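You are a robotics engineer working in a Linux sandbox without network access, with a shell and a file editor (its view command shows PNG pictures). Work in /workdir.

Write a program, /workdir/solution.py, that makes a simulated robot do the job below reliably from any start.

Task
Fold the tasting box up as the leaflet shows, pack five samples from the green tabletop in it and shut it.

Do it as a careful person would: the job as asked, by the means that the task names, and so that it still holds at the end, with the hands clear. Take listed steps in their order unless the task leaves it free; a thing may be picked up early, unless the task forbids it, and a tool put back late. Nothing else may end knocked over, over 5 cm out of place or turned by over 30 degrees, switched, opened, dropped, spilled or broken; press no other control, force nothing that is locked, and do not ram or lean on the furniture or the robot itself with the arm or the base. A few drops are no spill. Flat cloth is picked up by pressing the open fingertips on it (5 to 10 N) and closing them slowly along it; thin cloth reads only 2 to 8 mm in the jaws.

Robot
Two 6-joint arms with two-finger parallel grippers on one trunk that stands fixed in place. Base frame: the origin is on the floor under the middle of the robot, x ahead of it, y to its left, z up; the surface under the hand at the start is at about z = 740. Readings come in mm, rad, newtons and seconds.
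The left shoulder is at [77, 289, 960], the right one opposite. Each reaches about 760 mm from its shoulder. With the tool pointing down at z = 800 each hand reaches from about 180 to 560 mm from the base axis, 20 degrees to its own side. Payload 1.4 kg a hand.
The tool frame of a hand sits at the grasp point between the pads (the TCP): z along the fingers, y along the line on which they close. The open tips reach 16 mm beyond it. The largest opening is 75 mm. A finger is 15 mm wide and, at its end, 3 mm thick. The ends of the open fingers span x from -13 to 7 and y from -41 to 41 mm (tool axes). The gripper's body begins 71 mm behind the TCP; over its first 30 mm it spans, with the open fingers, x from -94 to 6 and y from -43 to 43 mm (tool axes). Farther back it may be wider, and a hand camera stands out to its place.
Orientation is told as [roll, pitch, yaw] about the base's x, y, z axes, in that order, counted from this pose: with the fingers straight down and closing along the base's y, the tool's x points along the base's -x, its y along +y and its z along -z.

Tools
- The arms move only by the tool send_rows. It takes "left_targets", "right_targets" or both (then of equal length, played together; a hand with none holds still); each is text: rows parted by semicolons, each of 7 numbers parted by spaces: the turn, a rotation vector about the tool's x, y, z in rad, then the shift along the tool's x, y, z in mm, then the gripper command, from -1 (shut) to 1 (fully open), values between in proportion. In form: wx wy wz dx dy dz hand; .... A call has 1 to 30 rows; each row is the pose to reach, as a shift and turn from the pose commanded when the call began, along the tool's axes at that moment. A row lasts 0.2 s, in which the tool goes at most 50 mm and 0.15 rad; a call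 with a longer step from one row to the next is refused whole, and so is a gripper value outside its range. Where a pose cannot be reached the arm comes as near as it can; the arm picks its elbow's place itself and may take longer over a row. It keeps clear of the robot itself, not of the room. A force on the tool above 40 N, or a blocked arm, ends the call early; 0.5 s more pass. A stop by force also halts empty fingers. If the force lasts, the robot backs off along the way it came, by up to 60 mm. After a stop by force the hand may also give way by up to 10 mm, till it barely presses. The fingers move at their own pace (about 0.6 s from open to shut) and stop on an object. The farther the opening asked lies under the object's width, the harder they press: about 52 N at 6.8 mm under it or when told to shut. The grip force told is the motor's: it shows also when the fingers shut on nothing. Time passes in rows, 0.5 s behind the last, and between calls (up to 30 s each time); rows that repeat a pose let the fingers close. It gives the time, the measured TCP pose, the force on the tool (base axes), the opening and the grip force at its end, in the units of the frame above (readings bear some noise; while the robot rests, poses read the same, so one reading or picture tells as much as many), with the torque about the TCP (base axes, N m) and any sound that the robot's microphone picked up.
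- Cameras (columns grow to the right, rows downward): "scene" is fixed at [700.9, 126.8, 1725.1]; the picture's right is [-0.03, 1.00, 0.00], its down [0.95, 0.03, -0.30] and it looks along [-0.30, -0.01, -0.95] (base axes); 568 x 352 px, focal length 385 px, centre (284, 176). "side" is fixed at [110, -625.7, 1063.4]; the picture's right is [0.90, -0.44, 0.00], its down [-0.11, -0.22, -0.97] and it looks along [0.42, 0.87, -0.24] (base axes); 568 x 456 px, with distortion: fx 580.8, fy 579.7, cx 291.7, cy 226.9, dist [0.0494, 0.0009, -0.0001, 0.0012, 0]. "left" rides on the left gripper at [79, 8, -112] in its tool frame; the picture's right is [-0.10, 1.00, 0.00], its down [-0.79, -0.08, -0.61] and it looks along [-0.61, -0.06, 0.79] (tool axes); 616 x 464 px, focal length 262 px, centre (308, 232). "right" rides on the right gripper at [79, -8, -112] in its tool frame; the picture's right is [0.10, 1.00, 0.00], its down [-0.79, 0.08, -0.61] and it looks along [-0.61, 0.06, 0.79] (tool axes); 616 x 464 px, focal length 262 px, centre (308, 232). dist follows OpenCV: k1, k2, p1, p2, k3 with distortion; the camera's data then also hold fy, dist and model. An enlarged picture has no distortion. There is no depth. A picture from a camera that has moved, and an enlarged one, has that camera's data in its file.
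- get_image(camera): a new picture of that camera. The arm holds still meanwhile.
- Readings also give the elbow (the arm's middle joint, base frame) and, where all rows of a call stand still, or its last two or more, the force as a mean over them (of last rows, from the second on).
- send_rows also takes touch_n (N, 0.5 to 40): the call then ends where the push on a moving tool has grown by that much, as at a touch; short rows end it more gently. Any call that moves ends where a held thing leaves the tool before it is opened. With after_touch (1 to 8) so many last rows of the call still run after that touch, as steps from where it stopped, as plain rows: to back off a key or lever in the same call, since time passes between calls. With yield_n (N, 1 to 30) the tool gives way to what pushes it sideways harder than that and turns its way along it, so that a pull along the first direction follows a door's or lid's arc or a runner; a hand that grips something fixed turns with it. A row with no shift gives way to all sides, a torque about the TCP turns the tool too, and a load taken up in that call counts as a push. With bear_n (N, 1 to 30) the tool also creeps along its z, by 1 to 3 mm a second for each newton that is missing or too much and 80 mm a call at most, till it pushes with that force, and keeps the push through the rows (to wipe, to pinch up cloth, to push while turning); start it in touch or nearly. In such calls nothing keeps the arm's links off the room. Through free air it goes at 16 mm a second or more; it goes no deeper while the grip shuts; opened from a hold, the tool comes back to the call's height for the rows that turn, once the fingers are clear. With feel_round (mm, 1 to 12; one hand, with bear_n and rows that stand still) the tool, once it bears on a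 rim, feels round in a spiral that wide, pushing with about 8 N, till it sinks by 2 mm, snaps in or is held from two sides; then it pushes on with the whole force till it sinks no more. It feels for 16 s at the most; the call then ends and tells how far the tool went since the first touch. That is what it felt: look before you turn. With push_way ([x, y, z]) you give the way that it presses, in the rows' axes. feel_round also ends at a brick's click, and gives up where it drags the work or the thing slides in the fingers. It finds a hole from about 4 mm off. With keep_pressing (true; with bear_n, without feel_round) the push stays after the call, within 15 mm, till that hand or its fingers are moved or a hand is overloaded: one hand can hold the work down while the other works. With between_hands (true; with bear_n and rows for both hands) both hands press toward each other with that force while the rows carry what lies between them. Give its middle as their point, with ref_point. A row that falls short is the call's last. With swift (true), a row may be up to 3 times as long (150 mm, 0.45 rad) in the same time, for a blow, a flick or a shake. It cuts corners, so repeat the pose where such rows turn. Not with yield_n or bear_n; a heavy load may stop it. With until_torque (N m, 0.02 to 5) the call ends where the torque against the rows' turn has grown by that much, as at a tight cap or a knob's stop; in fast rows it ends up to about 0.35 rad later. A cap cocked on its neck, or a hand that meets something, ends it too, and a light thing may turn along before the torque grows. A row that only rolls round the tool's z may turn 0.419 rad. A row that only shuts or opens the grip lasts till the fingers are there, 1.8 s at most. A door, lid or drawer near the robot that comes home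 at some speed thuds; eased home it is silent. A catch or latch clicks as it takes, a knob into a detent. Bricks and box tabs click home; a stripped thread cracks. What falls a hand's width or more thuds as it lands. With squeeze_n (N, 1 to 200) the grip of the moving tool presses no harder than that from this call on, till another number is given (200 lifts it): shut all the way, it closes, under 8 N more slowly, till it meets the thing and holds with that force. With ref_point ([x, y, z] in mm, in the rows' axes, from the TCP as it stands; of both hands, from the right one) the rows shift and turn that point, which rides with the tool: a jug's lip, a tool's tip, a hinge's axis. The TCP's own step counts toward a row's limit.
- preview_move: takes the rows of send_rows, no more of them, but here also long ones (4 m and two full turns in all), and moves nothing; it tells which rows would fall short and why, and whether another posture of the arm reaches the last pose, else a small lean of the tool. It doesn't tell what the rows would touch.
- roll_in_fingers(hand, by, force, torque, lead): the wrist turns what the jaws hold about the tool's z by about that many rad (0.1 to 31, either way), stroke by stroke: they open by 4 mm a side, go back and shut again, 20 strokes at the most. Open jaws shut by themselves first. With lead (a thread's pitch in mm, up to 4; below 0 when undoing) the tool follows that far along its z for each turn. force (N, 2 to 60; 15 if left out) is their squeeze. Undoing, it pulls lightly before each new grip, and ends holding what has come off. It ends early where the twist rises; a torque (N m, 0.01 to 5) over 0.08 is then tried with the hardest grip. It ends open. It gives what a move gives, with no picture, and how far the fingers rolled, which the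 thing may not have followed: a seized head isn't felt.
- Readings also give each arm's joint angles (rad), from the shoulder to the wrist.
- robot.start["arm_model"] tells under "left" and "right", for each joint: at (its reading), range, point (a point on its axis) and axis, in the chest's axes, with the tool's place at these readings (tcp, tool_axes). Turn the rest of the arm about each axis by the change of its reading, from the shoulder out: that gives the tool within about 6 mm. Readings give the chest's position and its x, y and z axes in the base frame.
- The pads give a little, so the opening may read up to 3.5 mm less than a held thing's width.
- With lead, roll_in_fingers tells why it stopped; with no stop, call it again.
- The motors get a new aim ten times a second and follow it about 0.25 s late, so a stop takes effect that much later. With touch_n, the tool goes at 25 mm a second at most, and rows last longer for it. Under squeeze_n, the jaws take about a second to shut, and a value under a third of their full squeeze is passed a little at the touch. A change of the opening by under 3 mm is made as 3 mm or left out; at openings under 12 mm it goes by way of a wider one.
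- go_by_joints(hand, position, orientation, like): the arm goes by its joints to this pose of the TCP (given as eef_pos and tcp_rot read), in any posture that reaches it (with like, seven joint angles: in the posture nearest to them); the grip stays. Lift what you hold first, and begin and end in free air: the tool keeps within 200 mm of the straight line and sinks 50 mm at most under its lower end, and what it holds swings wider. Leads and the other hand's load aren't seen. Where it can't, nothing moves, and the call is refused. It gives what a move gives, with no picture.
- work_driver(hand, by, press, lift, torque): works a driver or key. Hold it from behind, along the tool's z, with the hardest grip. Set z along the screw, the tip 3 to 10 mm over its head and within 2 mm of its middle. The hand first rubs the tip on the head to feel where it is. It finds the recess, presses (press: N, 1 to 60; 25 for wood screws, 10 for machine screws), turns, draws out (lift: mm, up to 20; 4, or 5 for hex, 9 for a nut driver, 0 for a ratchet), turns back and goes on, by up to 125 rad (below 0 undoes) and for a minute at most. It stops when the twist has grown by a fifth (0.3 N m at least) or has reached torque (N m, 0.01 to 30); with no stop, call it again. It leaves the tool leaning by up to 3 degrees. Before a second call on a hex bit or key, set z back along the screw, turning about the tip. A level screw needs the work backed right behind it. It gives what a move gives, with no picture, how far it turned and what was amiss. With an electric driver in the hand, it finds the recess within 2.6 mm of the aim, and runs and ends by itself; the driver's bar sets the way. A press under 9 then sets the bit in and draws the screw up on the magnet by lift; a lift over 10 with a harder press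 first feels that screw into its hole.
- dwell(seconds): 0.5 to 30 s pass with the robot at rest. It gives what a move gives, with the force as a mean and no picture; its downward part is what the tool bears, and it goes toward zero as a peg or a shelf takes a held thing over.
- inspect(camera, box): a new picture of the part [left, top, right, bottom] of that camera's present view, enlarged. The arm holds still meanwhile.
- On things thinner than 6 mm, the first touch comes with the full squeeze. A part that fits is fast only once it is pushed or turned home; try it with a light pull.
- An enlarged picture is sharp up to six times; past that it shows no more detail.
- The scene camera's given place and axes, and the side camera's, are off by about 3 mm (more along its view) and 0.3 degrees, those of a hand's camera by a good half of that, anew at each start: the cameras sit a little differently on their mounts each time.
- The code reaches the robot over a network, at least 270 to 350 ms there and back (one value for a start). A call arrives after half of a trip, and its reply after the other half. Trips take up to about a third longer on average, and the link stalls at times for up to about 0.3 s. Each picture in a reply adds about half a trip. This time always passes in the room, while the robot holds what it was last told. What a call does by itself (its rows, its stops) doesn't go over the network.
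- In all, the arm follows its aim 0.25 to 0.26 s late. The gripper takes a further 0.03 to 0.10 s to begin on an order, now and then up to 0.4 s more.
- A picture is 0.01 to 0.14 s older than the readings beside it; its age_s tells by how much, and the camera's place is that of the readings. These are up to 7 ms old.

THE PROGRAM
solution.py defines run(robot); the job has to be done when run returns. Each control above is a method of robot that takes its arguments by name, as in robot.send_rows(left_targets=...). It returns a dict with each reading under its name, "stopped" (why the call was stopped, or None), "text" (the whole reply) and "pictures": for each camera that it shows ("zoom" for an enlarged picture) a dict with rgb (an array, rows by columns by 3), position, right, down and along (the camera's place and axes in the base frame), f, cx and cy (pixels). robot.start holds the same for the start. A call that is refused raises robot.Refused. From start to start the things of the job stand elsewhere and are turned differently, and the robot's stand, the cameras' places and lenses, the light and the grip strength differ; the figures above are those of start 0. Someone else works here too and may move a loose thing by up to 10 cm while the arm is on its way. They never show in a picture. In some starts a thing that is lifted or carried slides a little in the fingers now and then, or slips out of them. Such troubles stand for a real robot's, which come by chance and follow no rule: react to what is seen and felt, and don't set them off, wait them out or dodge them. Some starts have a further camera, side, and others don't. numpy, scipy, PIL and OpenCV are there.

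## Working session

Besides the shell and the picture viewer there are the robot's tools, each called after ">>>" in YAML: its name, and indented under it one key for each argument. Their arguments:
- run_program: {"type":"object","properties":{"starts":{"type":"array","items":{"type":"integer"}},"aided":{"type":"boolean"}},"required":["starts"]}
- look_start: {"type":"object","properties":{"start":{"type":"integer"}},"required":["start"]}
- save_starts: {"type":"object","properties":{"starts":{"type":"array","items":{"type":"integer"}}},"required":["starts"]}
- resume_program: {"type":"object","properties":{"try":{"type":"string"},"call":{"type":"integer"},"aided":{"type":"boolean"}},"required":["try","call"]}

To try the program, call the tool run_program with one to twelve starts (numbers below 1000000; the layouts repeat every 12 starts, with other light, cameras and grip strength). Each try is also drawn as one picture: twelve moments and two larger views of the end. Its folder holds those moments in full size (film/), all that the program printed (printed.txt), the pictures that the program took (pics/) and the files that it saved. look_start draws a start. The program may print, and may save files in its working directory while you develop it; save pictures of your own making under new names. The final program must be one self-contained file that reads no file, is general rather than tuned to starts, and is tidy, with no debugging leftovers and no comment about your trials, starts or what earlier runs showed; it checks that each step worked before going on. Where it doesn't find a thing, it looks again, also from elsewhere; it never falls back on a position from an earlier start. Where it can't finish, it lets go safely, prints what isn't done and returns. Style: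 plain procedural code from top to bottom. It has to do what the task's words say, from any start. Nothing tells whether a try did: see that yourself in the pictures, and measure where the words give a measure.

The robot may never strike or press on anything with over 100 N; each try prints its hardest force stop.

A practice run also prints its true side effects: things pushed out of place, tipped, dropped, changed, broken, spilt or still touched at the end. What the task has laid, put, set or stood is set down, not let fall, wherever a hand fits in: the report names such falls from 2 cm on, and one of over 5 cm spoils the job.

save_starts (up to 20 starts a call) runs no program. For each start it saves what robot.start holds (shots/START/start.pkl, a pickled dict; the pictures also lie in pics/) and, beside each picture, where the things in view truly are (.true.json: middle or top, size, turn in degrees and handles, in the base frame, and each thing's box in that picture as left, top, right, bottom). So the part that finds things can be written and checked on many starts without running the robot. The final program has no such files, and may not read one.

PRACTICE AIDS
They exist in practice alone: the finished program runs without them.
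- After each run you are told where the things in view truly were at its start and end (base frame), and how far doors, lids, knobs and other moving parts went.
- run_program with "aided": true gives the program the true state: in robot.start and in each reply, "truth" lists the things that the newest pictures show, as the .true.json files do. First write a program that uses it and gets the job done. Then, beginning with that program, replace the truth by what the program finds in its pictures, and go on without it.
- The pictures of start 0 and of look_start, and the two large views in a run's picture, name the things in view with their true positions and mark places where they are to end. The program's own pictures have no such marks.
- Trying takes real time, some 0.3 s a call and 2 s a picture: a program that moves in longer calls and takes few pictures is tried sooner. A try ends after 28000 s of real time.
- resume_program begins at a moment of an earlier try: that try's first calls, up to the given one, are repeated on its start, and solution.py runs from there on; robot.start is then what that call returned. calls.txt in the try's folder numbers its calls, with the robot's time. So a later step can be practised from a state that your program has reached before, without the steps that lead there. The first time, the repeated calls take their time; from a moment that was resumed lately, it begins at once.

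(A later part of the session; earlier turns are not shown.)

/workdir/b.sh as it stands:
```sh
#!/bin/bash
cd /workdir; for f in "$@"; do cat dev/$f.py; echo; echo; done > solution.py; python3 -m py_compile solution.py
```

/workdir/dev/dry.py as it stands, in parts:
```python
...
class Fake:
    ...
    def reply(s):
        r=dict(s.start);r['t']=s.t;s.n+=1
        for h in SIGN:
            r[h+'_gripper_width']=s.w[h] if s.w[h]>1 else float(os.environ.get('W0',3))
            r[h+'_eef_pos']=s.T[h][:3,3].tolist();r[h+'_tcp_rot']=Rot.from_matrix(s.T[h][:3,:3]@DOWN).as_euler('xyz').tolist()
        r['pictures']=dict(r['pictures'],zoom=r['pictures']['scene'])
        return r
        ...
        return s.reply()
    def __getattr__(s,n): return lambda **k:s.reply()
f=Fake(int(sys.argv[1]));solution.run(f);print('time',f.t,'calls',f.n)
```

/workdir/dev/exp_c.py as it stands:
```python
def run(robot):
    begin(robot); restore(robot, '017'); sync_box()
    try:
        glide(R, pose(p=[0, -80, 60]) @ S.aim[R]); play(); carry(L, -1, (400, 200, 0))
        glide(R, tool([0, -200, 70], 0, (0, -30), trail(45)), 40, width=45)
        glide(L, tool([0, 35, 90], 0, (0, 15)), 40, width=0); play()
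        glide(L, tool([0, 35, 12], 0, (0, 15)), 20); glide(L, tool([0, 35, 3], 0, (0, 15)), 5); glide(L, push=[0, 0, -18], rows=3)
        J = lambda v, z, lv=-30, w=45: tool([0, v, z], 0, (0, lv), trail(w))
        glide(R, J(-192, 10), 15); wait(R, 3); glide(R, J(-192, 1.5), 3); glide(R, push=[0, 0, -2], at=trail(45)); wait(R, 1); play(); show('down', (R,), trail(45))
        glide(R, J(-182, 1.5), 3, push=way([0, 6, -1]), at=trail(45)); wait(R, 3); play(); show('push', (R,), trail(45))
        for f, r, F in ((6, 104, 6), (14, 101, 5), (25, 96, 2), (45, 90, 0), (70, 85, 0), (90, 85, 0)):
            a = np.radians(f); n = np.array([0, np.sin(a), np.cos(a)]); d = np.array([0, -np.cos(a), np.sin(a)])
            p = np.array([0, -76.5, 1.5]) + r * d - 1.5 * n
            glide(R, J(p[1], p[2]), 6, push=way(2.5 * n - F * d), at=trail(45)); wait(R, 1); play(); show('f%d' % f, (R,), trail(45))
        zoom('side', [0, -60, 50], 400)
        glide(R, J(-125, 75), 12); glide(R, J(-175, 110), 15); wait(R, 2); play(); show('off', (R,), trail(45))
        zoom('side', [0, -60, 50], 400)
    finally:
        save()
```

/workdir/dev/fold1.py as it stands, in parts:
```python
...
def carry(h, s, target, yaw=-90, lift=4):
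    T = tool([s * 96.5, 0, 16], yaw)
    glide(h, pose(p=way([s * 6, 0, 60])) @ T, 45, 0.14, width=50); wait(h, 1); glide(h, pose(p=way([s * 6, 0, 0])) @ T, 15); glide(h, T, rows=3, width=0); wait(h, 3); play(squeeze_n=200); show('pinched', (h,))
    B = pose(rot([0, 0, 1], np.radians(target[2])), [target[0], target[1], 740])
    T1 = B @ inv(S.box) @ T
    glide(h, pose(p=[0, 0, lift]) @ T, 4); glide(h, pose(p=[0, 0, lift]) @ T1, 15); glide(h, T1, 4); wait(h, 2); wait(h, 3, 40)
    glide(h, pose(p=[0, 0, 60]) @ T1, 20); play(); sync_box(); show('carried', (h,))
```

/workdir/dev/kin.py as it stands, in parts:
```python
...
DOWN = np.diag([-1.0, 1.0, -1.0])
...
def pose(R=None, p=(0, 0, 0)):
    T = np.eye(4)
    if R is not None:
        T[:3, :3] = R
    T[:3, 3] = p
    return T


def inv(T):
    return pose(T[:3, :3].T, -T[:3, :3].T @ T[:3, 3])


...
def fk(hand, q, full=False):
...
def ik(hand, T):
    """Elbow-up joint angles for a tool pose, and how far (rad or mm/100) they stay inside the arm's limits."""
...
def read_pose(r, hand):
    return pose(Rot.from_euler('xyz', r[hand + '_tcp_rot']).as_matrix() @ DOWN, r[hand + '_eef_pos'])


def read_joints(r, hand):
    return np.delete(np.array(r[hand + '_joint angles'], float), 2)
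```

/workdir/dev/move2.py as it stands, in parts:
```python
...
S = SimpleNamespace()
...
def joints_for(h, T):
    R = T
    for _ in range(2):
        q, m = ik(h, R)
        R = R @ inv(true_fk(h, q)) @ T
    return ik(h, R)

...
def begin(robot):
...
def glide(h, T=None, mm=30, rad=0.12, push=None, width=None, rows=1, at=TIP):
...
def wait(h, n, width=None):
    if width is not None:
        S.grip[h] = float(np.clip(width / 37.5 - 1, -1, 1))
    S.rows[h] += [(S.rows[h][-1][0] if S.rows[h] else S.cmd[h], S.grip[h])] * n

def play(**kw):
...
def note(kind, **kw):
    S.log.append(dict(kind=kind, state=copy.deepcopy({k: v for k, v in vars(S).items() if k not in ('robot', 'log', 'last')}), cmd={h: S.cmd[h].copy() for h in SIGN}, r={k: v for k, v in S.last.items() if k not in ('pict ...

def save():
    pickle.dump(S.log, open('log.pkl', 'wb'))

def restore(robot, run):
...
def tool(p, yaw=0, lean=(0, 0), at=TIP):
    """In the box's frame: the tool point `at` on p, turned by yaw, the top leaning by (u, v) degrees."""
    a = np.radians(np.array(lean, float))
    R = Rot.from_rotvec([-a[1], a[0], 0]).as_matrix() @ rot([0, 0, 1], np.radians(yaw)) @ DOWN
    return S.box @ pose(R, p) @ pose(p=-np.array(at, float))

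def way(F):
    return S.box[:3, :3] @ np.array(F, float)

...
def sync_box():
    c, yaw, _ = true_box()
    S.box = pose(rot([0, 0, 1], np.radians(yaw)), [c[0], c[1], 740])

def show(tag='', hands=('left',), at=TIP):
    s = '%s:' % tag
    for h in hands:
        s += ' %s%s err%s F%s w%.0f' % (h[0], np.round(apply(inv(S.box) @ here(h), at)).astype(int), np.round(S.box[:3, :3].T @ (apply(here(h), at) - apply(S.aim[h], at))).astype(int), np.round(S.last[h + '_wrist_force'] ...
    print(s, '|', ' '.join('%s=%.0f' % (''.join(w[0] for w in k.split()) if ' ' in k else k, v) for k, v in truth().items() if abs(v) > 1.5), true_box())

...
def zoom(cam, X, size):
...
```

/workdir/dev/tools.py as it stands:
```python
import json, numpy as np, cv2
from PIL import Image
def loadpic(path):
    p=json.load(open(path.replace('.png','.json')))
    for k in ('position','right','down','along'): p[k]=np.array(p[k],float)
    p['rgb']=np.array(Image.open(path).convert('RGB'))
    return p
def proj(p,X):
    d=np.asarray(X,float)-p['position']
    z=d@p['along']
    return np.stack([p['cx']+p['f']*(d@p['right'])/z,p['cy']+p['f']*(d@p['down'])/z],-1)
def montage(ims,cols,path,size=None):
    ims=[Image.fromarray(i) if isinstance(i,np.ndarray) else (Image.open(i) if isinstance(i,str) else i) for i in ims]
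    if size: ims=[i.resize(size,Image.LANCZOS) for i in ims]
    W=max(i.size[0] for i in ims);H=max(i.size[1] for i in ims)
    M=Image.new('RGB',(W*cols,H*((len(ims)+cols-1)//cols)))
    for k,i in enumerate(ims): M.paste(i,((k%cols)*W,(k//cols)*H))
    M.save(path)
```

>>> resume_program:
  try: "017_start0"
  call: 90
  aided: true

```text
start 0: the program ran to its end; ended at 292 s after 15 calls; force stops 0; side effects: tasting box is still touched; picture: runs/019_start0/film.png
truly, at the start (base frame, mm): tasting box middle [419.0, 137.0, 741.0], turned 5.0 degrees; sample middle [547.0, -97.0, 751.0], turned -93.0 degrees; tasting box inside top [418.0, 139.0, 743.0], turned 5.0 degrees; sample middle [363.0, -113.0, 751.0], turned -84.0 degrees; sample middle [502.0, -109.0, 751.0], turned -87.0 degrees; sample middle [447.0, -107.0, 751.0], turned -86.0 degrees; sample middle [621.0, -152.0, 751.0], turned -75.0 degrees; tasting box left side middle [297.0, 127.0, 741.0], turned to -0.0 degrees (shut 90.0, open 0.0); tasting box left front ear middle [306.0, 24.0, 741.0], turned to -0.0 degrees (shut 90.0, open 0.0); tasting box left back ear middle [288.0, 228.0, 741.0], turned to 0.0 degrees (shut 90.0, open 0.0); tasting box front wall middle [427.0, 35.0, 741.0], turned to -0.0 degrees (shut 90.0, open 0.0); tasting box wall top middle [430.0, 6.0, 741.0], turned to 0.0 degrees (shut 90.0, open 0.0); tasting box back wall middle [410.0, 239.0, 741.0], turned to 0.0 degrees (shut 90.0, open 0.0); tasting box inner wall middle [432.0, -22.0, 741.0], turned to 0.0 degrees (shut 90.0, open 0.0); tasting box left lid wing middle [291.0, 329.0, 741.0], turned to 0.0 degrees (shut 90.0, open 0.0); tasting box right side middle [540.0,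 147.0, 741.0], turned to -0.0 degrees (shut 90.0, open 0.0)
truly, at the end (base frame, mm): tasting box middle [399.0, 194.0, 741.0], turned 2.0 degrees; sample middle [396.0, -32.0, 751.0], turned -86.0 degrees; tasting box inside top [399.0, 196.0, 743.0], turned 2.0 degrees; sample middle [447.0, -107.0, 751.0], turned -86.0 degrees; sample middle [502.0, -109.0, 751.0], turned -87.0 degrees; sample middle [621.0, -152.0, 751.0], turned -75.0 degrees; sample middle [547.0, -97.0, 751.0], turned -93.0 degrees; tasting box back wall middle [395.0, 297.0, 741.0], turned to 0.0 degrees (shut 90.0, open 0.0); tasting box left back ear middle [319.0, 270.0, 774.0], turned to 79.2 degrees (shut 90.0, open 0.0); tasting box right back ear middle [471.0, 278.0, 772.0], turned to 74.5 degrees (shut 90.0, open 0.0); tasting box left side middle [295.0, 190.0, 766.0], turned to 73.4 degrees (shut 90.0, open 0.0); tasting box inner wall middle [405.0, 35.0, 742.0], turned to 0.0 degrees (shut 90.0, open 0.0); tasting box right side middle [501.0, 198.0, 767.0], turned to 78.2 degrees (shut 90.0, open 0.0); tasting box wall top middle [404.0, 63.0, 741.0], turned to -0.0 degrees (shut 90.0, open 0.0); tasting box front wall middle [403.0, 92.0, 742.0], turned to -0.0 degrees (shut 90.0, open 0.0); tasting box left front ear middle [326.0, 113.0, 774.0], turned to 78.7 degrees (shut 90.0, open 0.0)
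truly, parts that move: tasting box left side turns from 90 (shut) to 0 (open) degrees: -0 at the start, -0 to 90.4 on the way, 73.4 at the end; tasting box left front ear turns from 90 (shut) to 0 (open) degrees: -0 at the start, -0 to 78.8 on the way, 78.7 at the end; tasting box left back ear turns from 90 (shut) to 0 (open) degrees: 0 at the start, 0 to 79.3 on the way, 79.2 at the end; tasting box front wall turns from 90 (shut) to 0 (open) degrees: -0 at the start, -0.1 to 0.1 on the way, -0 at the end; tasting box wall top turns from 90 (shut) to 0 (open) degrees: 0 at the start, 0 to 0 on the way, -0 at the end; tasting box back wall turns from 90 (shut) to 0 (open) degrees: 0 at the start, 0 to 0.1 on the way, 0 at the end; tasting box inner wall turns from 90 (shut) to 0 (open) degrees: 0 at the start, 0 to 0.1 on the way, 0 at the end; tasting box left lid wing turns from 90 (shut) to 0 (open) degrees: 0 at the start, 0 to 0 on the way, 0 at the end
restored at 251.1 251.4
pinched: l[-102    2   21] err[-6  2  5] F[-5  4  4] w2 | ns=90 nbe=79 nfe=79 fbe=74 ffe=76 ([394.0, 123.0, 741.0], 2.0, 0)
carried: l[-91   4  81] err[ 4 -5  5] F[-1 -2 -4] w40 | ns=74 nbe=79 nfe=79 fbe=74 ffe=75 fs=78 ([399.0, 194.0, 742.0], 2.0, 0)
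STOP stopped in row 13 (right hand): the arm was blocked (hand on something outside); the commanded pose is now the measured one
down: r[ -29 -217   23] err[0 0 0] F[ 2 -2  5] w45 | nbe=79 fbe=74 ns=73 fs=78 nfe=79 ([399.0, 194.0, 741.0], 2.0, 0)
push: r[  -4 -153    5] err[-4 29  4] F[-6 -4  4] w46 | nbe=79 fbe=74 ns=73 nfe=79 ffe=75 ([399.0, 194.0, 741.0], 2.0, 0)
f6: r[   3 -148   17] err[ 3 32  6] F[-1  0 -4] w46 | nbe=79 ffe=75 fbe=74 ns=73 nfe=79 ([399.0, 194.0, 741.0], 2.0, 0)
f14: r[  -3 -147   25] err[-3 28  1] F[-1 -2 -5] w46 | nbe=79 nfe=79 fbe=74 ns=73 ffe=75 ([399.0, 194.0, 741.0], 2.0, 0)
f25: r[  -5 -147   37] err[-5 18 -4] F[-1 -1 -4] w46 | nbe=79 nfe=79 fbe=74 ns=73 ffe=75 ([399.0, 194.0, 741.0], 2.0, 0)
f45: r[  -5 -128   58] err[-5 13 -6] F[-2 -2 -3] w46 | nbe=79 nfe=79 fbe=74 ns=73 ffe=75 ([399.0, 194.0, 741.0], 2.0, 0)
f70: r[ -5 -91  79] err[-5 16 -2] F[-9 -8  0] w46 | nbe=79 fbe=74 ns=73 nfe=79 ffe=75 fs=78 ([399.0, 194.0, 741.0], 2.0, 0)
f90: r[ -4 -64  81] err[-4 14 -5] F[-11 -11  -1] w46 | nbe=79 fbe=74 ns=73 nfe=79 ffe=75 fs=78 ([399.0, 194.0, 741.0], 2.0, 0)
off: r[  -6 -176   93] err[ -6  -1 -17] F[ 8  5 -1] w46 | nbe=79 fbe=74 ns=73 fs=78 nfe=79 ([399.0, 194.0, 741.0], 2.0, 0)
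```

```bash
cd /workdir && python3 - <<'E'
import pickle
L=pickle.load(open('runs/019_start0/log.pkl','rb'))
prev=None
for e in L:
    s=sorted(tuple(x['centre'][:2]) for x in e['r'].get('truth') or [] if x['name']=='sample')
    if s!=prev: print(e['r']['t'],s[:2],e['r']['right_eef_pos'])
    prev=s
E
```

```text
5.2 [(363.0, -113.0), (447.0, -107.0)] [419.8, -405.1, 997.4]
267.0 [(398.0, -60.0), (447.0, -107.0)] [379.3, -19.2, 788.6]
270.9 [(396.0, -52.0), (447.0, -107.0)] [381.1, -13.1, 791.4]
275.6 [(396.0, -31.0), (447.0, -107.0)] [397.9, 47.5, 774.8]
277.1 [(396.0, -32.0), (447.0, -107.0)] [403.4, 53.4, 787.5]
```

View /workdir/runs/019_start0/film.png

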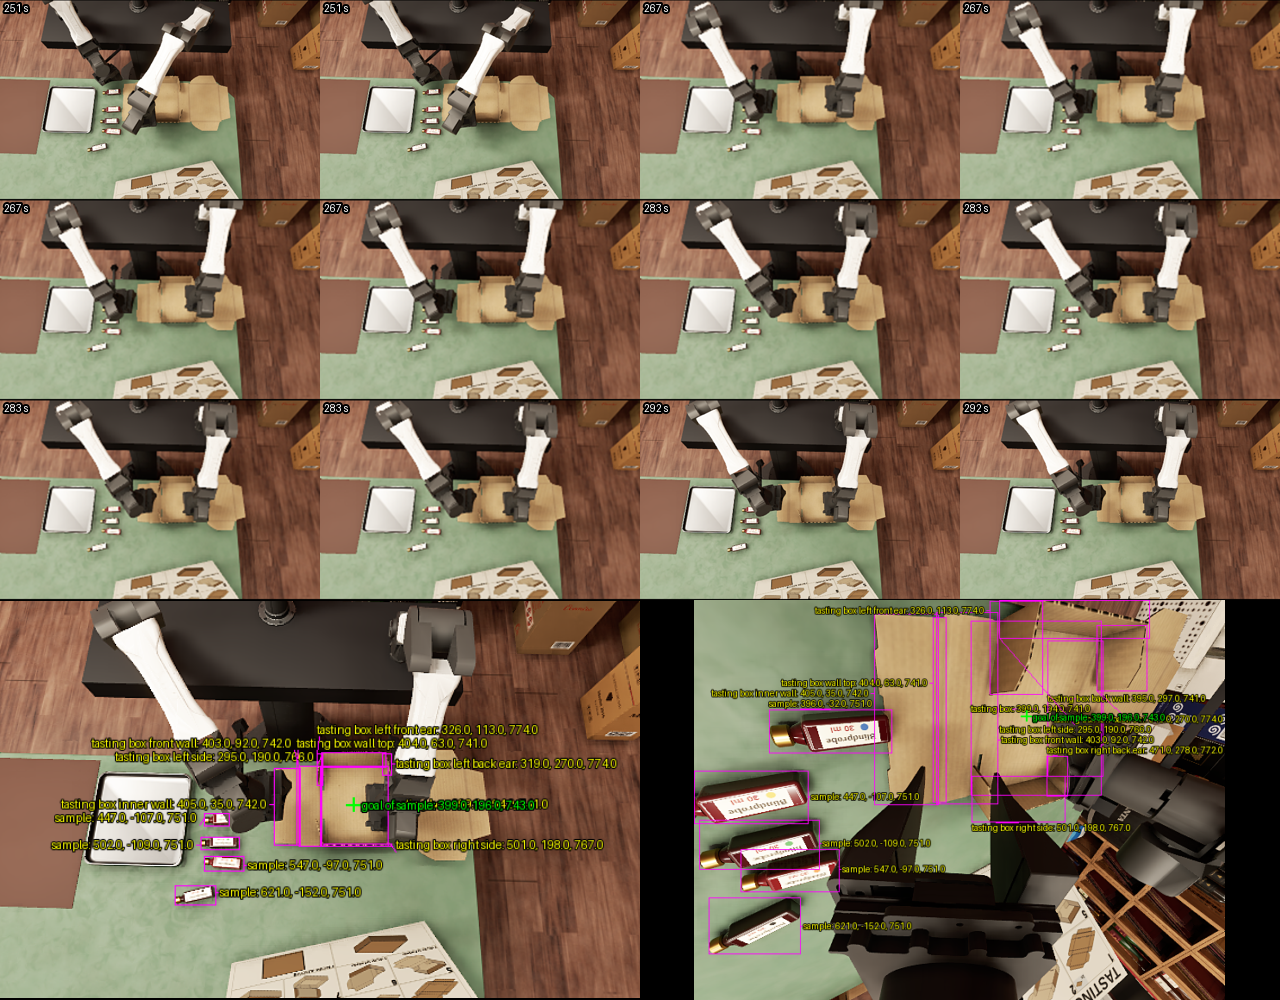

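```bash
cd /workdir
sed -n 90,97p runs/019_start0/calls.txt
python3 - <<'E'
s=open('/workdir/dev/exp_c.py').read()
s=s.replace("        glide(R, pose(p=[0, -80, 60]) @ S.aim[R]); play(); carry(L, -1, (400, 200, 0))\n","")
s=s.replace("'017'","'019'").replace("tool([0, -200, 70]","tool([45, -200, 70]").replace("tool([0, v, z]","tool([45, v, z]")
open('/workdir/dev/exp_c.py','w').write(s)
E
./b.sh kin move2 fold1 exp_c; T0=019:263 python3 dev/dry.py 0 399 194 | grep -v '|'
```

```text
90 251.4 s inspect
91 253.3 s send_rows
92 259.0 s send_rows
93 263.3 s send_rows
94 267.0 s send_rows
95 270.9 s send_rows
96 275.6 s send_rows
97 277.1 s send_rows
restored at 259.0 259.0
time 287.29999999999995 calls 12
```

>>> resume_program:
  try: "019_start0"
  call: 93
  aided: true

```text
start 0: the program crashed; ended at 283 s after 8 calls; force stops 1, the hardest at 40 N; side effects: tasting box is still touched; picture: runs/020_start0/film.png
truly, at the start (base frame, mm): tasting box middle [419.0, 137.0, 741.0], turned 5.0 degrees; sample middle [547.0, -97.0, 751.0], turned -93.0 degrees; tasting box inside top [418.0, 139.0, 743.0], turned 5.0 degrees; sample middle [363.0, -113.0, 751.0], turned -84.0 degrees; sample middle [502.0, -109.0, 751.0], turned -87.0 degrees; sample middle [447.0, -107.0, 751.0], turned -86.0 degrees; sample middle [621.0, -152.0, 751.0], turned -75.0 degrees; tasting box left side middle [297.0, 127.0, 741.0], turned to -0.0 degrees (shut 90.0, open 0.0); tasting box left front ear middle [306.0, 24.0, 741.0], turned to -0.0 degrees (shut 90.0, open 0.0); tasting box left back ear middle [288.0, 228.0, 741.0], turned to 0.0 degrees (shut 90.0, open 0.0); tasting box front wall middle [427.0, 35.0, 741.0], turned to -0.0 degrees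 (shut 90.0, open 0.0); tasting box wall top middle [430.0, 6.0, 741.0], turned to 0.0 degrees (shut 90.0, open 0.0); tasting box back wall middle [410.0, 239.0, 741.0], turned to 0.0 degrees (shut 90.0, open 0.0); tasting box inner wall middle [432.0, -22.0, 741.0], turned to 0.0 degrees (shut 90.0, open 0.0); tasting box left lid wing middle [291.0, 329.0, 741.0], turned to 0.0 degrees (shut 90.0, open 0.0); tasting box right side middle [540.0, 147.0, 741.0], turned to -0.0 degrees (shut 90.0, open 0.0)
truly, at the end (base frame, mm): tasting box middle [399.0, 195.0, 741.0], turned 2.0 degrees; sample middle [402.0, -35.0, 752.0], turned -90.0 degrees; tasting box inside top [399.0, 196.0, 743.0], turned 2.0 degrees; sample middle [451.0, -106.0, 751.0], turned -91.0 degrees; sample middle [502.0, -109.0, 751.0], turned -87.0 degrees; sample middle [621.0, -152.0, 751.0], turned -75.0 degrees; sample middle [547.0, -97.0, 751.0], turned -93.0 degrees; tasting box back wall middle [395.0, 297.0, 742.0], turned to 0.0 degrees (shut 90.0, open 0.0); tasting box left back ear middle [319.0, 270.0, 774.0], turned to 79.2 degrees (shut 90.0, open 0.0); tasting box right front ear middle [476.0, 117.0, 772.0], turned to 75.4 degrees (shut 90.0, open 0.0); tasting box right back ear middle [471.0, 279.0, 772.0], turned to 74.5 degrees (shut 90.0, open 0.0); tasting box left side middle [295.0, 190.0, 766.0], turned to 73.4 degrees (shut 90.0, open 0.0); tasting box front wall middle [403.0, 93.0, 742.0], turned to 0.0 degrees (shut 90.0, open 0.0); tasting box right side middle [501.0, 199.0, 767.0], turned to 78.2 degrees (shut 90.0, open 0.0); tasting box wall top middle [405.0, 64.0, 742.0], turned to -0.0 degrees (shut 90.0, open 0.0); tasting box left front ear middle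 [326.0, 113.0, 774.0], turned to 78.7 degrees (shut 90.0, open 0.0)
truly, parts that move: tasting box left side turns from 90 (shut) to 0 (open) degrees: -0 at the start, -0 to 90.4 on the way, 73.4 at the end; tasting box left front ear turns from 90 (shut) to 0 (open) degrees: -0 at the start, -0 to 78.8 on the way, 78.7 at the end; tasting box left back ear turns from 90 (shut) to 0 (open) degrees: 0 at the start, 0 to 79.3 on the way, 79.2 at the end; tasting box front wall turns from 90 (shut) to 0 (open) degrees: -0 at the start, -0.1 to 0.1 on the way, 0 at the end; tasting box wall top turns from 90 (shut) to 0 (open) degrees: 0 at the start, 0 to 0 on the way, -0 at the end; tasting box back wall turns from 90 (shut) to 0 (open) degrees: 0 at the start, 0 to 0.1 on the way, 0 at the end; tasting box inner wall turns from 90 (shut) to 0 (open) degrees: 0 at the start, 0 to 0.1 on the way, 0 at the end; tasting box left lid wing turns from 90 (shut) to 0 (open) degrees: 0 at the start, 0 to 0 on the way, 0 at the end
restored at 263.3 263.3
down: r[  12 -225   12] err[-33 -33  10] F[ 3 -6 34] w45 | nbe=79 ns=73 fbe=74 fs=78 nfe=79 ([399.0, 194.0, 741.0], 2.0, 0)
STOP stopped in row 7 (right hand): the force on the tool passed its limit at 40 N (the readings are from after the stop); the commanded pose is now the measured one
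push: r[  29 -188    2] err[0 0 0] F[1 0 1] w45 | nbe=79 fbe=74 ns=73 ffe=75 fs=78 ([399.0, 194.0, 741.0], 2.0, 0)
f6: r[  36 -146   17] err[-9 34  6] F[ 5  2 -3] w46 | ffe=75 nbe=79 ns=73 fbe=74 fs=78 ([399.0, 195.0, 741.0], 2.0, 0)
f14: r[  42 -141   33] err[-3 34  9] F[ 0  0 -4] w46 | ffe=75 nbe=79 ns=73 fbe=74 fs=78 ([399.0, 195.0, 741.0], 2.0, 0)
f25: r[  41 -144   42] err[-4 20  2] F[-1 -1 -4] w46 | ffe=75 nbe=79 fbe=74 ns=73 fs=78 ([399.0, 195.0, 741.0], 2.0, 0)
f45: r[  43 -124   73] err[-2 17  9] F[-12  -7  -2] w46 | nbe=79 ffe=75 fbe=74 ns=73 fs=78 ([399.0, 195.0, 741.0], 2.0, 0)
f70: r[ 41 -88  88] err[-4 19  7] F[-13 -10   0] w46 | nbe=79 ffe=75 fbe=74 ns=73 fs=78 nfe=79 ([399.0, 195.0, 741.0], 2.0, 0)
Traceback (most recent call last):
  File "solution.py", line 363, in run
    glide(R, J(p[1], p[2]), 6, push=way(2.5 * n - F * d), at=trail(45)); wait(R, 1); play(); show('f%d' % f, (R,), trail(45))
    ~~~~~^^^^^^^^^^^^^^^^^^^^^^^^^^^^^^^^^^^^^^^^^^^^^^^^^^^^^^^^^^^^^^
  File "solution.py", line 170, in glide
    assert m > 0, (h, q, m)
           ^^^^^
AssertionError: ('right', array([0.66315777, 1.36350682, 0.24017101, 1.19959512, 1.12474721,
       0.76166363]), np.float64(-0.04180319858578514))
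```

```bash
cd /workdir && ls runs/020_start0/film runs/020_start0/pics; python3 - <<'E'
import pickle,numpy as np,sys
sys.path.insert(0,'dev')
from kin import *
np.set_printoptions(precision=3,suppress=True,linewidth=200)
L=pickle.load(open('runs/020_start0/log.pkl','rb'))
for e in L[-12:]:
    r=e['r'];s=sorted(tuple(x['centre']) for x in r.get('truth') or [] if x['name']=='sample')
    print(r['t'],s[:2],r['right_eef_pos'],np.round(e['cmd']['right'][:3,3]),r['right_wrist_force'],'\n    q',read_joints(r,'right'),'cmd',ik('right',e['cmd']['right'])[0],[k for k in r if 'leant' in k or 'sound' in k])
E
```

```text
runs/020_start0/film:
00_251s.png
01_251s.png
02_267s.png
03_267s.png
04_267s.png
05_267s.png
06_283s.png
07_283s.png
08_283s.png
09_283s.png
10_283s.png
11_283s.png
251.1 [(363.0, -113.0, 751.0), (447.0, -107.0, 751.0)] [294.3, -72.3, 773.3] [326. -47. 827.] [-0.5, -1.7, -3.1] 
    q [ 0.585  0.335  2.513 -0.106  1.47   1.426] cmd [ 0.564  0.219  2.5   -0.192  1.396  1.42 ] []
253.3 [(363.0, -113.0, 751.0), (447.0, -107.0, 751.0)] [304.9, -144.9, 843.3] [ 325. -130.  887.] [-1.1, 0.6, -3.1] 
    q [ 0.337 -0.002  2.487  0.302  1.421  1.196] cmd [ 0.272 -0.108  2.513  0.181  1.239  1.16 ] []
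259.0 [(363.0, -113.0, 751.0), (447.0, -107.0, 751.0)] [298.7, -147.0, 843.2] [ 325. -130.  887.] [0.4, 0.9, -3.7] 
    q [ 0.332 -0.003  2.482  0.335  1.408  1.169] cmd [ 0.272 -0.108  2.513  0.181  1.239  1.16 ] []
263.3 [(363.0, -113.0, 751.0), (447.0, -107.0, 751.0)] [299.2, -146.9, 843.6] [ 325. -130.  887.] [0.3, 1.5, -2.7] 
    q [ 0.332 -0.003  2.48   0.335  1.408  1.169] cmd [ 0.272 -0.108  2.513  0.181  1.239  1.16 ] []
267.0 [(416.0, -59.0, 752.0), (451.0, -106.0, 751.0)] [422.4, -18.3, 787.5] [447.   7. 833.] [-7.4, -4.0, 10.6] 
    q [0.457 1.004 1.211 0.871 1.124 0.567] cmd [0.465 0.933 1.17  0.812 1.061 0.536] []
270.5 [(416.0, -56.0, 753.0), (451.0, -106.0, 751.0)] [421.6, -19.1, 778.8] [437.   7. 748.] [2.8, -5.6, 34.1] 
    q [0.428 1.028 1.241 0.826 1.038 0.593] cmd [0.481 1.072 1.257 0.614 1.09  0.567] []
272.7 [(402.0, -35.0, 752.0), (451.0, -106.0, 751.0)] [436.7, 15.2, 771.8] [437.  15. 772.] [0.8, 0.4, 1.4] 
    q [0.464 1.084 1.178 0.712 0.986 0.625] cmd [0.464 1.083 1.18  0.711 0.986 0.626] []
274.6 [(402.0, -35.0, 752.0), (451.0, -106.0, 751.0)] [438.0, 55.1, 788.3] [447.  59. 811.] [5.1, 2.3, -3.2] 
    q [0.539 1.045 1.18  0.602 1.004 0.602] cmd [0.534 0.998 1.192 0.573 0.99  0.603] []
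276.2 [(402.0, -35.0, 752.0), (451.0, -106.0, 751.0)] [443.7, 60.2, 804.2] [452.  63. 829.] [-0.4, 0.0, -4.2] 
    q [0.543 1.023 1.161 0.611 1.007 0.614] cmd [0.539 0.988 1.134 0.638 1.008 0.627] []
278.1 [(402.0, -35.0, 752.0), (451.0, -106.0, 751.0)] [443.3, 58.6, 813.1] [452.  62. 839.] [-0.9, -0.9, -3.5] 
    q [0.548 1.019 1.112 0.695 1.045 0.632] cmd [0.545 0.983 1.082 0.716 1.045 0.638] []
280.3 [(402.0, -35.0, 752.0), (451.0, -106.0, 751.0)] [444.5, 78.1, 842.9] [447.  77. 840.] [-12.3, -7.3, -1.5] 
    q [0.583 1.023 0.983 0.796 1.065 0.665] cmd [0.578 1.045 0.949 0.821 1.068 0.677] []
282.8 [(402.0, -35.0, 752.0), (451.0, -106.0, 751.0)] [441.8, 113.7, 857.7] [444. 112. 854.] [-13.3, -9.6, -0.4] 
    q [0.641 1.117 0.745 0.911 1.086 0.726] cmd [0.635 1.144 0.703 0.941 1.086 0.735] []ls: cannot access 'runs/020_start0/pics': No such file or directory
```

View /workdir/runs/020_start0/film.png

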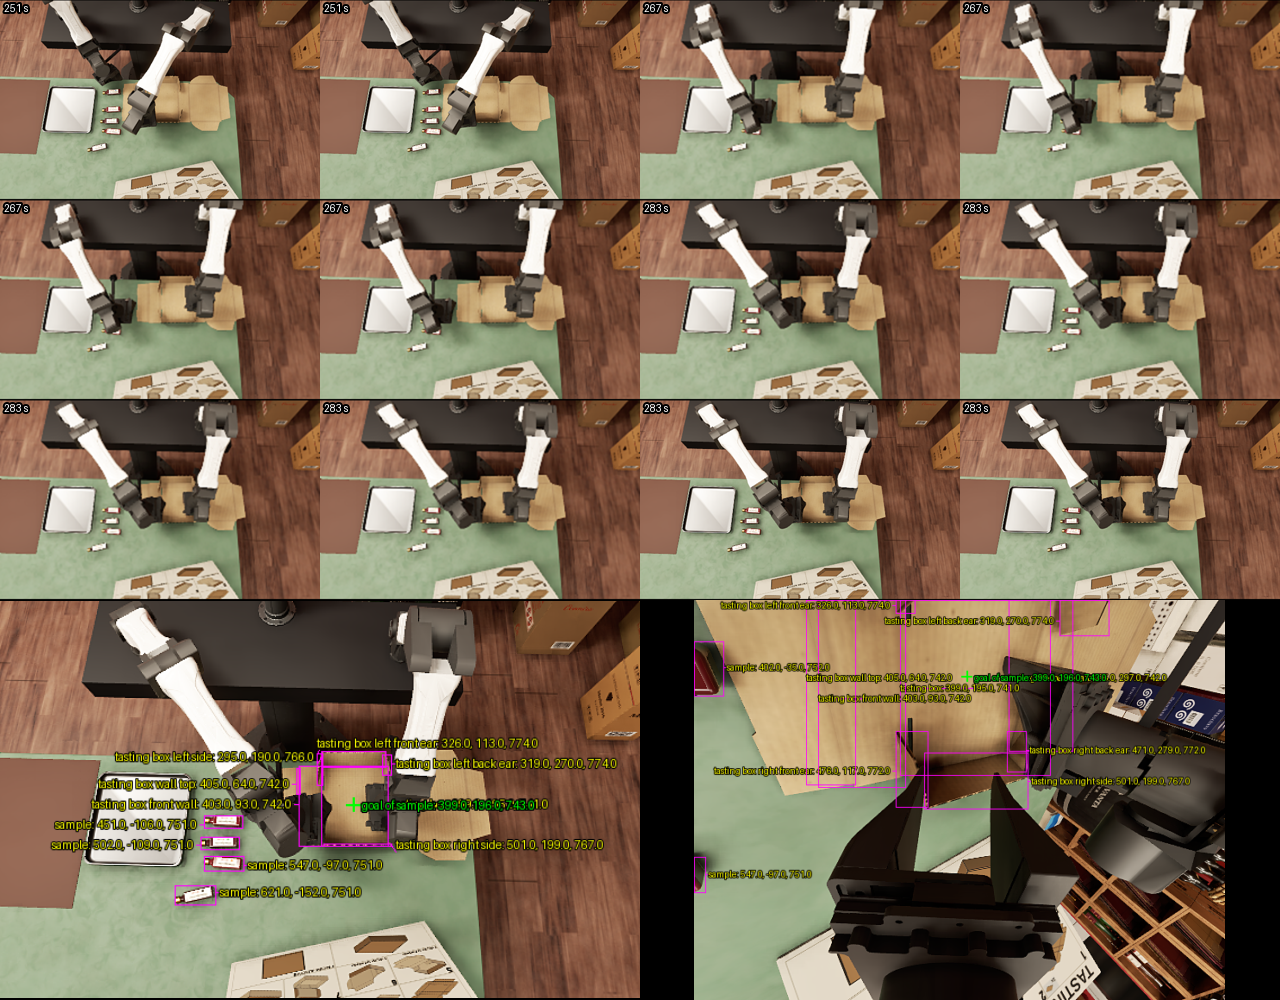

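```bash
cd /workdir
cat >> dev/move2.py <<'E'

def jump(h, T):
    C = fk(h, joints_for(h, T)[0])
    S.last = S.robot.go_by_joints(hand=h, position=C[:3, 3].tolist(), orientation=Rot.from_matrix(C[:3, :3] @ DOWN).as_euler('xyz').tolist())
    S.cmd[h], S.aim[h], S.push[h], S.slip[h] = C, T, np.zeros(6), np.zeros(6)
    print('jump', S.last['stopped'], np.round(read_pose(S.last, h)[:3, 3] - C[:3, 3], 1), S.last['t'])
    note('rows')
E
python3 - <<'E'
s=open('/workdir/dev/exp_c.py').read()
s=s.replace("'019'","'017'").replace("tool([45, -200, 70]","tool([0, -200, 70]").replace("tool([45, v, z]","tool([0, v, z]")
s=s.replace("        glide(R, tool([0, -200, 70]","        glide(R, pose(p=[0, 0, 60]) @ S.aim[R]); play(); jump(R, tool([-30, -260, 100], 0, (0, -20))); carry(L, -1, (390, 190, 0))\n        glide(R, tool([0, -200, 70]",1)
s=s.replace("(70, 85, 0), (90, 85, 0)","(70, 82, 0), (88, 75, 0)")
open('/workdir/dev/exp_c.py','w').write(s)
s=open('/workdir/dev/dry.py').read()
s=s.replace("    def __getattr__","    def go_by_joints(s,hand,position,orientation,**k):\n        s.T[hand]=pose(Rot.from_euler('xyz',orientation).as_matrix()@DOWN,position);return s.reply()\n    def __getattr__")
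open('/workdir/dev/dry.py','w').write(s)
E
./b.sh kin move2 fold1 exp_c; T0=017:251.4 python3 dev/dry.py 0 390 186 | grep -v '|'
```

```text
restored at 251.1 251.1
jump None [0. 0. 0.] 252.65
time 286.25 calls 16
```

>>> resume_program:
  try: "017_start0"
  call: 90
  aided: true

```text
start 0: the program ran to its end; ended at 290 s after 16 calls; force stops 0; side effects: tasting box is still touched; picture: runs/021_start0/film.png
truly, at the start (base frame, mm): tasting box middle [419.0, 137.0, 741.0], turned 5.0 degrees; sample middle [547.0, -97.0, 751.0], turned -93.0 degrees; tasting box inside top [418.0, 139.0, 743.0], turned 5.0 degrees; sample middle [363.0, -113.0, 751.0], turned -84.0 degrees; sample middle [502.0, -109.0, 751.0], turned -87.0 degrees; sample middle [447.0, -107.0, 751.0], turned -86.0 degrees; sample middle [621.0, -152.0, 751.0], turned -75.0 degrees; tasting box left side middle [297.0, 127.0, 741.0], turned to -0.0 degrees (shut 90.0, open 0.0); tasting box left front ear middle [306.0, 24.0, 741.0], turned to -0.0 degrees (shut 90.0, open 0.0); tasting box left back ear middle [288.0, 228.0, 741.0], turned to 0.0 degrees (shut 90.0, open 0.0); tasting box front wall middle [427.0, 35.0, 741.0], turned to -0.0 degrees (shut 90.0, open 0.0); tasting box wall top middle [430.0, 6.0, 741.0], turned to 0.0 degrees (shut 90.0, open 0.0); tasting box back wall middle [410.0, 239.0, 741.0], turned to 0.0 degrees (shut 90.0, open 0.0); tasting box inner wall middle [432.0, -22.0, 741.0], turned to 0.0 degrees (shut 90.0, open 0.0); tasting box left lid wing middle [291.0, 329.0, 741.0], turned to 0.0 degrees (shut 90.0, open 0.0); tasting box right side middle [540.0, 147.0, 741.0], turned to -0.0 degrees (shut 90.0, open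 0.0)
truly, at the end (base frame, mm): tasting box middle [390.0, 181.0, 741.0], turned 2.0 degrees; sample middle [547.0, -97.0, 751.0], turned -93.0 degrees; tasting box inside top [390.0, 182.0, 743.0], turned 2.0 degrees; sample middle [363.0, -113.0, 751.0], turned -84.0 degrees; sample middle [502.0, -109.0, 751.0], turned -87.0 degrees; sample middle [447.0, -107.0, 751.0], turned -86.0 degrees; sample middle [621.0, -152.0, 751.0], turned -75.0 degrees; tasting box back wall middle [387.0, 283.0, 741.0], turned to 0.1 degrees (shut 90.0, open 0.0); tasting box left back ear middle [311.0, 257.0, 774.0], turned to 79.2 degrees (shut 90.0, open 0.0); tasting box right back ear middle [463.0, 264.0, 772.0], turned to 74.5 degrees (shut 90.0, open 0.0); tasting box left side middle [286.0, 178.0, 766.0], turned to 73.4 degrees (shut 90.0, open 0.0); tasting box right side middle [492.0, 183.0, 767.0], turned to 78.2 degrees (shut 90.0, open 0.0); tasting box inner wall middle [394.0, 21.0, 743.0], turned to 1.2 degrees (shut 90.0, open 0.0); tasting box wall top middle [394.0, 50.0, 742.0], turned to 1.0 degrees (shut 90.0, open 0.0); tasting box left front ear middle [316.0, 100.0, 774.0], turned to 78.7 degrees (shut 90.0, open 0.0); tasting box front wall middle [393.0, 79.0, 742.0], turned to 0.3 degrees (shut 90.0, open 0.0)
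truly, parts that move: tasting box left side turns from 90 (shut) to 0 (open) degrees: -0 at the start, -0 to 91.1 on the way, 73.4 at the end; tasting box left front ear turns from 90 (shut) to 0 (open) degrees: -0 at the start, -0 to 78.8 on the way, 78.7 at the end; tasting box left back ear turns from 90 (shut) to 0 (open) degrees: 0 at the start, 0 to 79.3 on the way, 79.2 at the end; tasting box front wall turns from 90 (shut) to 0 (open) degrees: -0 at the start, -0.1 to 2.8 on the way, 0.3 at the end; tasting box wall top turns from 90 (shut) to 0 (open) degrees: 0 at the start, 0 to 1.4 on the way, 1 at the end; tasting box back wall turns from 90 (shut) to 0 (open) degrees: 0 at the start, 0 to 0.1 on the way, 0.1 at the end; tasting box inner wall turns from 90 (shut) to 0 (open) degrees: 0 at the start, 0 to 1.2 on the way, 1.2 at the end; tasting box left lid wing turns from 90 (shut) to 0 (open) degrees: 0 at the start, 0 to 0 on the way, 0 at the end
restored at 251.1 251.4
jump None [12.6 -0.3  0.4] 254.4
pinched: l[-105    3   24] err[-8  3  8] F[-5  5  6] w2 | ns=91 nbe=79 nfe=79 fbe=74 ffe=76 ([391.0, 124.0, 741.0], 2.0, 0)
carried: l[-93   7  80] err[ 3 -6  4] F[ 0 -1 -3] w40 | ns=74 nbe=79 nfe=79 fbe=74 ffe=76 ([390.0, 181.0, 742.0], 2.0, 0)
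down: r[  -2 -196    1] err[-2 -4  0] F[ 0 -1  7] w45 | nbe=79 fbe=74 ns=73 fs=78 nfe=79 ([390.0, 181.0, 741.0], 2.0, 0)
push: r[   1 -179    3] err[1 3 1] F[-9 -9  2] w46 | nbe=79 fbe=74 ns=73 ffe=75 nfe=79 ([390.0, 181.0, 741.0], 2.0, 0)
f6: r[   1 -178   11] err[1 2 0] F[-2 -7 -5] w46 | front=3 nbe=79 fbe=74 ns=73 ffe=75 nfe=79 ([390.0, 181.0, 741.0], 2.0, 0)
f14: r[   3 -149   39] err[ 3 26 14] F[-1  0 -4] w46 | nbe=79 fbe=74 ns=73 ffe=75 nfe=79 ([390.0, 181.0, 741.0], 2.0, 0)
f25: r[   3 -147   50] err[ 3 17  9] F[ 0 -1 -4] w46 | nbe=79 fbe=74 ns=73 ffe=75 nfe=79 ([390.0, 181.0, 741.0], 2.0, 0)
f45: r[   2 -129   71] err[ 2 13  7] F[-1 -2 -4] w46 | nbe=79 fbe=74 ns=73 ffe=75 nfe=79 ([390.0, 181.0, 741.0], 2.0, 0)
f70: r[  2 -91  90] err[ 2 15 12] F[-9 -8  0] w46 | nbe=79 fbe=74 ns=73 ffe=75 nfe=79 fs=78 ([390.0, 181.0, 741.0], 2.0, 0)
f88: r[  2 -67  86] err[ 2 13 10] F[-10  -9   0] w46 | nbe=79 fbe=74 ns=73 nfe=79 ffe=75 fs=78 ([390.0, 181.0, 741.0], 2.0, 0)
off: r[  -2 -177  106] err[-2 -2 -4] F[ 8  4 -1] w46 | nbe=79 fbe=74 ns=73 fs=78 nfe=79 ([390.0, 181.0, 741.0], 2.0, 0)
```

```bash
cd /workdir
sed -n 90,97p runs/021_start0/calls.txt
cat > dev/exp_c.py <<'E'
def lead(w): return np.array([-3, w / 2, 16.0])
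def trail(w): return np.array([-3, -w / 2, 16.0])
def run(robot):
    begin(robot); restore(robot, '021'); sync_box()
    try:
        T = inv(S.box) @ tool([-96.5, 28, 16], -90)
        glide(L, pose(p=way([-6, 0, 60])) @ S.box @ T, 45, 0.14, width=50); wait(L, 1); glide(L, pose(p=way([-6, 0, 0])) @ S.box @ T, 15); glide(L, S.box @ T, rows=3, width=0); wait(L, 3); play(squeeze_n=200); show('pinched', (L,))
        glide(L, pose(p=[0, 0, 50]) @ S.box @ T, 12)
        S.box = pose(p=[385, 150, 740])
        glide(L, pose(p=[0, 0, 50]) @ S.box @ T, 12); wait(L, 2)
        w = 70
        J = lambda v, z: tool([10, v, z], 0, (0, -45), trail(w))
        glide(R, J(-260, 60), 30, width=w); glide(R, J(-250, 28), 20); play(); show('lifted', (L, R))
        zoom('side', [0, -60, 50], 400)
        glide(R, J(-167, 28), 12); wait(R, 1); play(); show('under', (R,), trail(w))
        glide(L, S.box @ T, rows=8); glide(R, J(-152, 28), rows=8); glide(L, push=[0, 0, -10], rows=2); play(); show('lowered', (L, R))
        zoom('side', [0, -60, 50], 400)
        for f in (40, 55, 70, 85, 95):
            a = np.radians(f); n = np.array([0, np.sin(a), np.cos(a)]); d = np.array([0, -np.cos(a), np.sin(a)])
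            p = np.array([0, -76.5, 1.5]) + 78 * d - 1.5 * n
            glide(R, J(p[1], p[2]), 8, push=way(2.5 * n), at=trail(w)); wait(R, 1); play(); show('f%d' % f, (R,), trail(w))
        zoom('side', [0, -60, 50], 400)
        glide(R, J(-120, 62), 12); glide(R, J(-185, 55), 15); glide(R, J(-215, 75), 15); wait(R, 2); play(); show('off', (R,), trail(w))
        wait(L, 3, 40); glide(L, pose(p=[0, 0, 60]) @ S.aim[L], 20); play(); sync_box(); show('free')
        zoom('side', [0, -60, 50], 400)
    finally:
        save()
E
./b.sh kin move2 fold1 exp_c; T0=021:264 python3 dev/dry.py 0 390 181 | grep -v '|'
```

```text
90 251.4 s inspect
91 252.9 s send_rows
92 254.4 s go_by_joints
93 260.1 s send_rows
94 264.1 s send_rows
95 267.8 s send_rows
96 271.3 s send_rows
97 273.6 s send_rows
restored at 264.1 264.1
!!! call 7 hands 23 body height 73
!!! call 8 hands 17 body height 73
!!! call 9 hands 12 body height 73
!!! call 10 hands 11 body height 73
!!! call 12 hands 10 body height 73
time 289.55 calls 15
```

```bash
cd /workdir && sed -i 's/tool(\[10, v, z\], 0, (0, -45)/tool([35, v, z], 0, (0, -45)/; s/tool(\[-96.5, 28, 16\], -90)/tool([-96.5, 30, 16], -90, (-6, 12))/' dev/exp_c.py && ./b.sh kin move2 fold1 exp_c; T0=021:264 python3 dev/dry.py 0 390 181 | grep -v '|'
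```

```text
restored at 264.1 264.1
time 289.75 calls 15
```

>>> resume_program:
  try: "021_start0"
  call: 94
  aided: true

```text
start 0: the program ran to its end; ended at 293 s after 15 calls; force stops 0; side effects: none; picture: runs/022_start0/film.png
truly, at the start (base frame, mm): tasting box middle [419.0, 137.0, 741.0], turned 5.0 degrees; sample middle [547.0, -97.0, 751.0], turned -93.0 degrees; tasting box inside top [418.0, 139.0, 743.0], turned 5.0 degrees; sample middle [363.0, -113.0, 751.0], turned -84.0 degrees; sample middle [502.0, -109.0, 751.0], turned -87.0 degrees; sample middle [447.0, -107.0, 751.0], turned -86.0 degrees; sample middle [621.0, -152.0, 751.0], turned -75.0 degrees; tasting box left side middle [297.0, 127.0, 741.0], turned to -0.0 degrees (shut 90.0, open 0.0); tasting box left front ear middle [306.0, 24.0, 741.0], turned to -0.0 degrees (shut 90.0, open 0.0); tasting box left back ear middle [288.0, 228.0, 741.0], turned to 0.0 degrees (shut 90.0, open 0.0); tasting box front wall middle [427.0, 35.0, 741.0], turned to -0.0 degrees (shut 90.0, open 0.0); tasting box wall top middle [430.0, 6.0, 741.0], turned to 0.0 degrees (shut 90.0, open 0.0); tasting box back wall middle [410.0, 239.0, 741.0], turned to 0.0 degrees (shut 90.0, open 0.0); tasting box inner wall middle [432.0, -22.0, 741.0], turned to 0.0 degrees (shut 90.0, open 0.0); tasting box left lid wing middle [291.0, 329.0, 741.0], turned to 0.0 degrees (shut 90.0, open 0.0); tasting box right side middle [540.0, 147.0, 741.0], turned to -0.0 degrees (shut 90.0, open 0.0)
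truly, at the end (base frame, mm): tasting box middle [385.0, 150.0, 742.0], turned 2.0 degrees; sample middle [547.0, -97.0, 751.0], turned -93.0 degrees; tasting box inside top [385.0, 151.0, 743.0], turned 2.0 degrees; sample middle [363.0, -113.0, 751.0], turned -84.0 degrees; sample middle [502.0, -109.0, 751.0], turned -87.0 degrees; sample middle [447.0, -107.0, 751.0], turned -86.0 degrees; sample middle [621.0, -152.0, 751.0], turned -75.0 degrees; tasting box left back ear middle [305.0, 225.0, 774.0], turned to 79.1 degrees (shut 90.0, open 0.0); tasting box left side middle [281.0, 145.0, 766.0], turned to 73.5 degrees (shut 90.0, open 0.0); tasting box inner wall middle [392.0, -10.0, 742.0], turned to 0.1 degrees (shut 90.0, open 0.0); tasting box wall top middle [391.0, 19.0, 741.0], turned to -0.0 degrees (shut 90.0, open 0.0); tasting box left front ear middle [312.0, 68.0, 774.0], turned to 78.6 degrees (shut 90.0, open 0.0); tasting box front wall middle [390.0, 48.0, 742.0], turned to -0.0 degrees (shut 90.0, open 0.0); tasting box back wall middle [381.0, 252.0, 742.0], turned to -0.0 degrees (shut 90.0, open 0.0); tasting box right front ear middle [463.0, 71.0, 772.0], turned to 73.3 degrees (shut 90.0, open 0.0); tasting box right back ear middle [456.0, 234.0, 772.0], turned to 74.3 degrees (shut 90.0, open 0.0)
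truly, parts that move: tasting box left side turns from 90 (shut) to 0 (open) degrees: -0 at the start, -0 to 92 on the way, 73.5 at the end; tasting box left front ear turns from 90 (shut) to 0 (open) degrees: -0 at the start, -0 to 78.8 on the way, 78.6 at the end; tasting box left back ear turns from 90 (shut) to 0 (open) degrees: 0 at the start, 0 to 79.3 on the way, 79.1 at the end; tasting box front wall turns from 90 (shut) to 0 (open) degrees: -0 at the start, -0.1 to 0.3 on the way, -0 at the end; tasting box wall top turns from 90 (shut) to 0 (open) degrees: 0 at the start, 0 to 0 on the way, -0 at the end; tasting box back wall turns from 90 (shut) to 0 (open) degrees: 0 at the start, 0 to 0.7 on the way, -0 at the end; tasting box inner wall turns from 90 (shut) to 0 (open) degrees: 0 at the start, 0 to 0.1 on the way, 0.1 at the end; tasting box left lid wing turns from 90 (shut) to 0 (open) degrees: 0 at the start, 0 to 0.1 on the way, 0.1 at the end
restored at 264.1 264.1
pinched: l[-98  29  22] err[-2 -1  6] F[-6  0  9] w2 | ns=84 nbe=79 nfe=79 fbe=74 ([390.0, 177.0, 741.0], 3.0, 0)
lifted: l[-99  30  67] err[-2  0  1] F[-4  4  0] w2 r[  32 -230   48] err[-3 -5 -4] F[-1  0  3] w70 | ns=73 nbe=79 nfe=79 ffe=75 ([383.0, 147.0, 768.0], 1.0, 11)
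under: r[  33 -166   29] err[-2  1  1] F[-8 -3  3] w70 | ns=73 nbe=79 ffe=75 nfe=79 ([383.0, 148.0, 767.0], 1.0, 11)
lowered: l[-105   33   21] err[-8  3  5] F[-1  4 21] w2 r[  34 -128   54] err[-1 -1  1] F[-8 -4  2] w70 | ns=92 nbe=79 ffe=75 nfe=79 fs=78 ([377.0, 152.0, 752.0], 1.0, 7)
f40: r[  40 -127   58] err[ 5 10  8] F[ 0 -1 -4] w70 | ns=92 nbe=79 ffe=75 nfe=79 fs=78 ([377.0, 152.0, 752.0], 1.0, 7)
f55: r[  37 -111   71] err[ 2 12  7] F[-1  0 -5] w70 | ns=92 nbe=79 ffe=75 nfe=79 fs=78 ([377.0, 152.0, 752.0], 1.0, 7)
f70: r[ 36 -93  85] err[ 1 12 11] F[-9 -5  1] w70 | ns=92 nbe=79 ffe=75 nfe=79 fs=78 ([377.0, 152.0, 752.0], 1.0, 7)
f85: r[ 35 -74  89] err[ 0 11 10] F[-9 -6  1] w70 | ns=92 nbe=79 ffe=75 fs=78 nfe=79 ([377.0, 152.0, 752.0], 1.0, 7)
f95: r[ 34 -61  87] err[-1 10  8] F[-9 -6  2] w70 | ns=92 nbe=79 ffe=75 fs=78 nfe=79 fbe=74 ([377.0, 152.0, 752.0], 1.0, 7)
off: r[  33 -216   70] err[-2 -1 -5] F[ 7  1 -3] w70 | ns=92 nbe=79 nfe=79 ffe=73 ([377.0, 152.0, 752.0], 1.0, 7)
free: l[-90  26  80] err[ 6 -7  4] F[ 0  1 -2] w40 | nbe=79 ns=74 nfe=79 ffe=73 fbe=74 ([385.0, 150.0, 742.0], 2.0, 0)
```

```bash
cd /workdir && ls runs/022_start0/pics; python3 -c "
import sys,glob;sys.path.insert(0,'dev')
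from tools import *
f=sorted(glob.glob('runs/022_start0/pics/*zoom.png'))[-4:];print(f);montage(f,2,'/tmp/m.png',(568,456))"
```

```text
134_zoom.json
134_zoom.png
137_zoom.json
137_zoom.png
144_zoom.json
144_zoom.png
147_zoom.json
147_zoom.png
['runs/022_start0/pics/134_zoom.png', 'runs/022_start0/pics/137_zoom.png', 'runs/022_start0/pics/144_zoom.png', 'runs/022_start0/pics/147_zoom.png']
```

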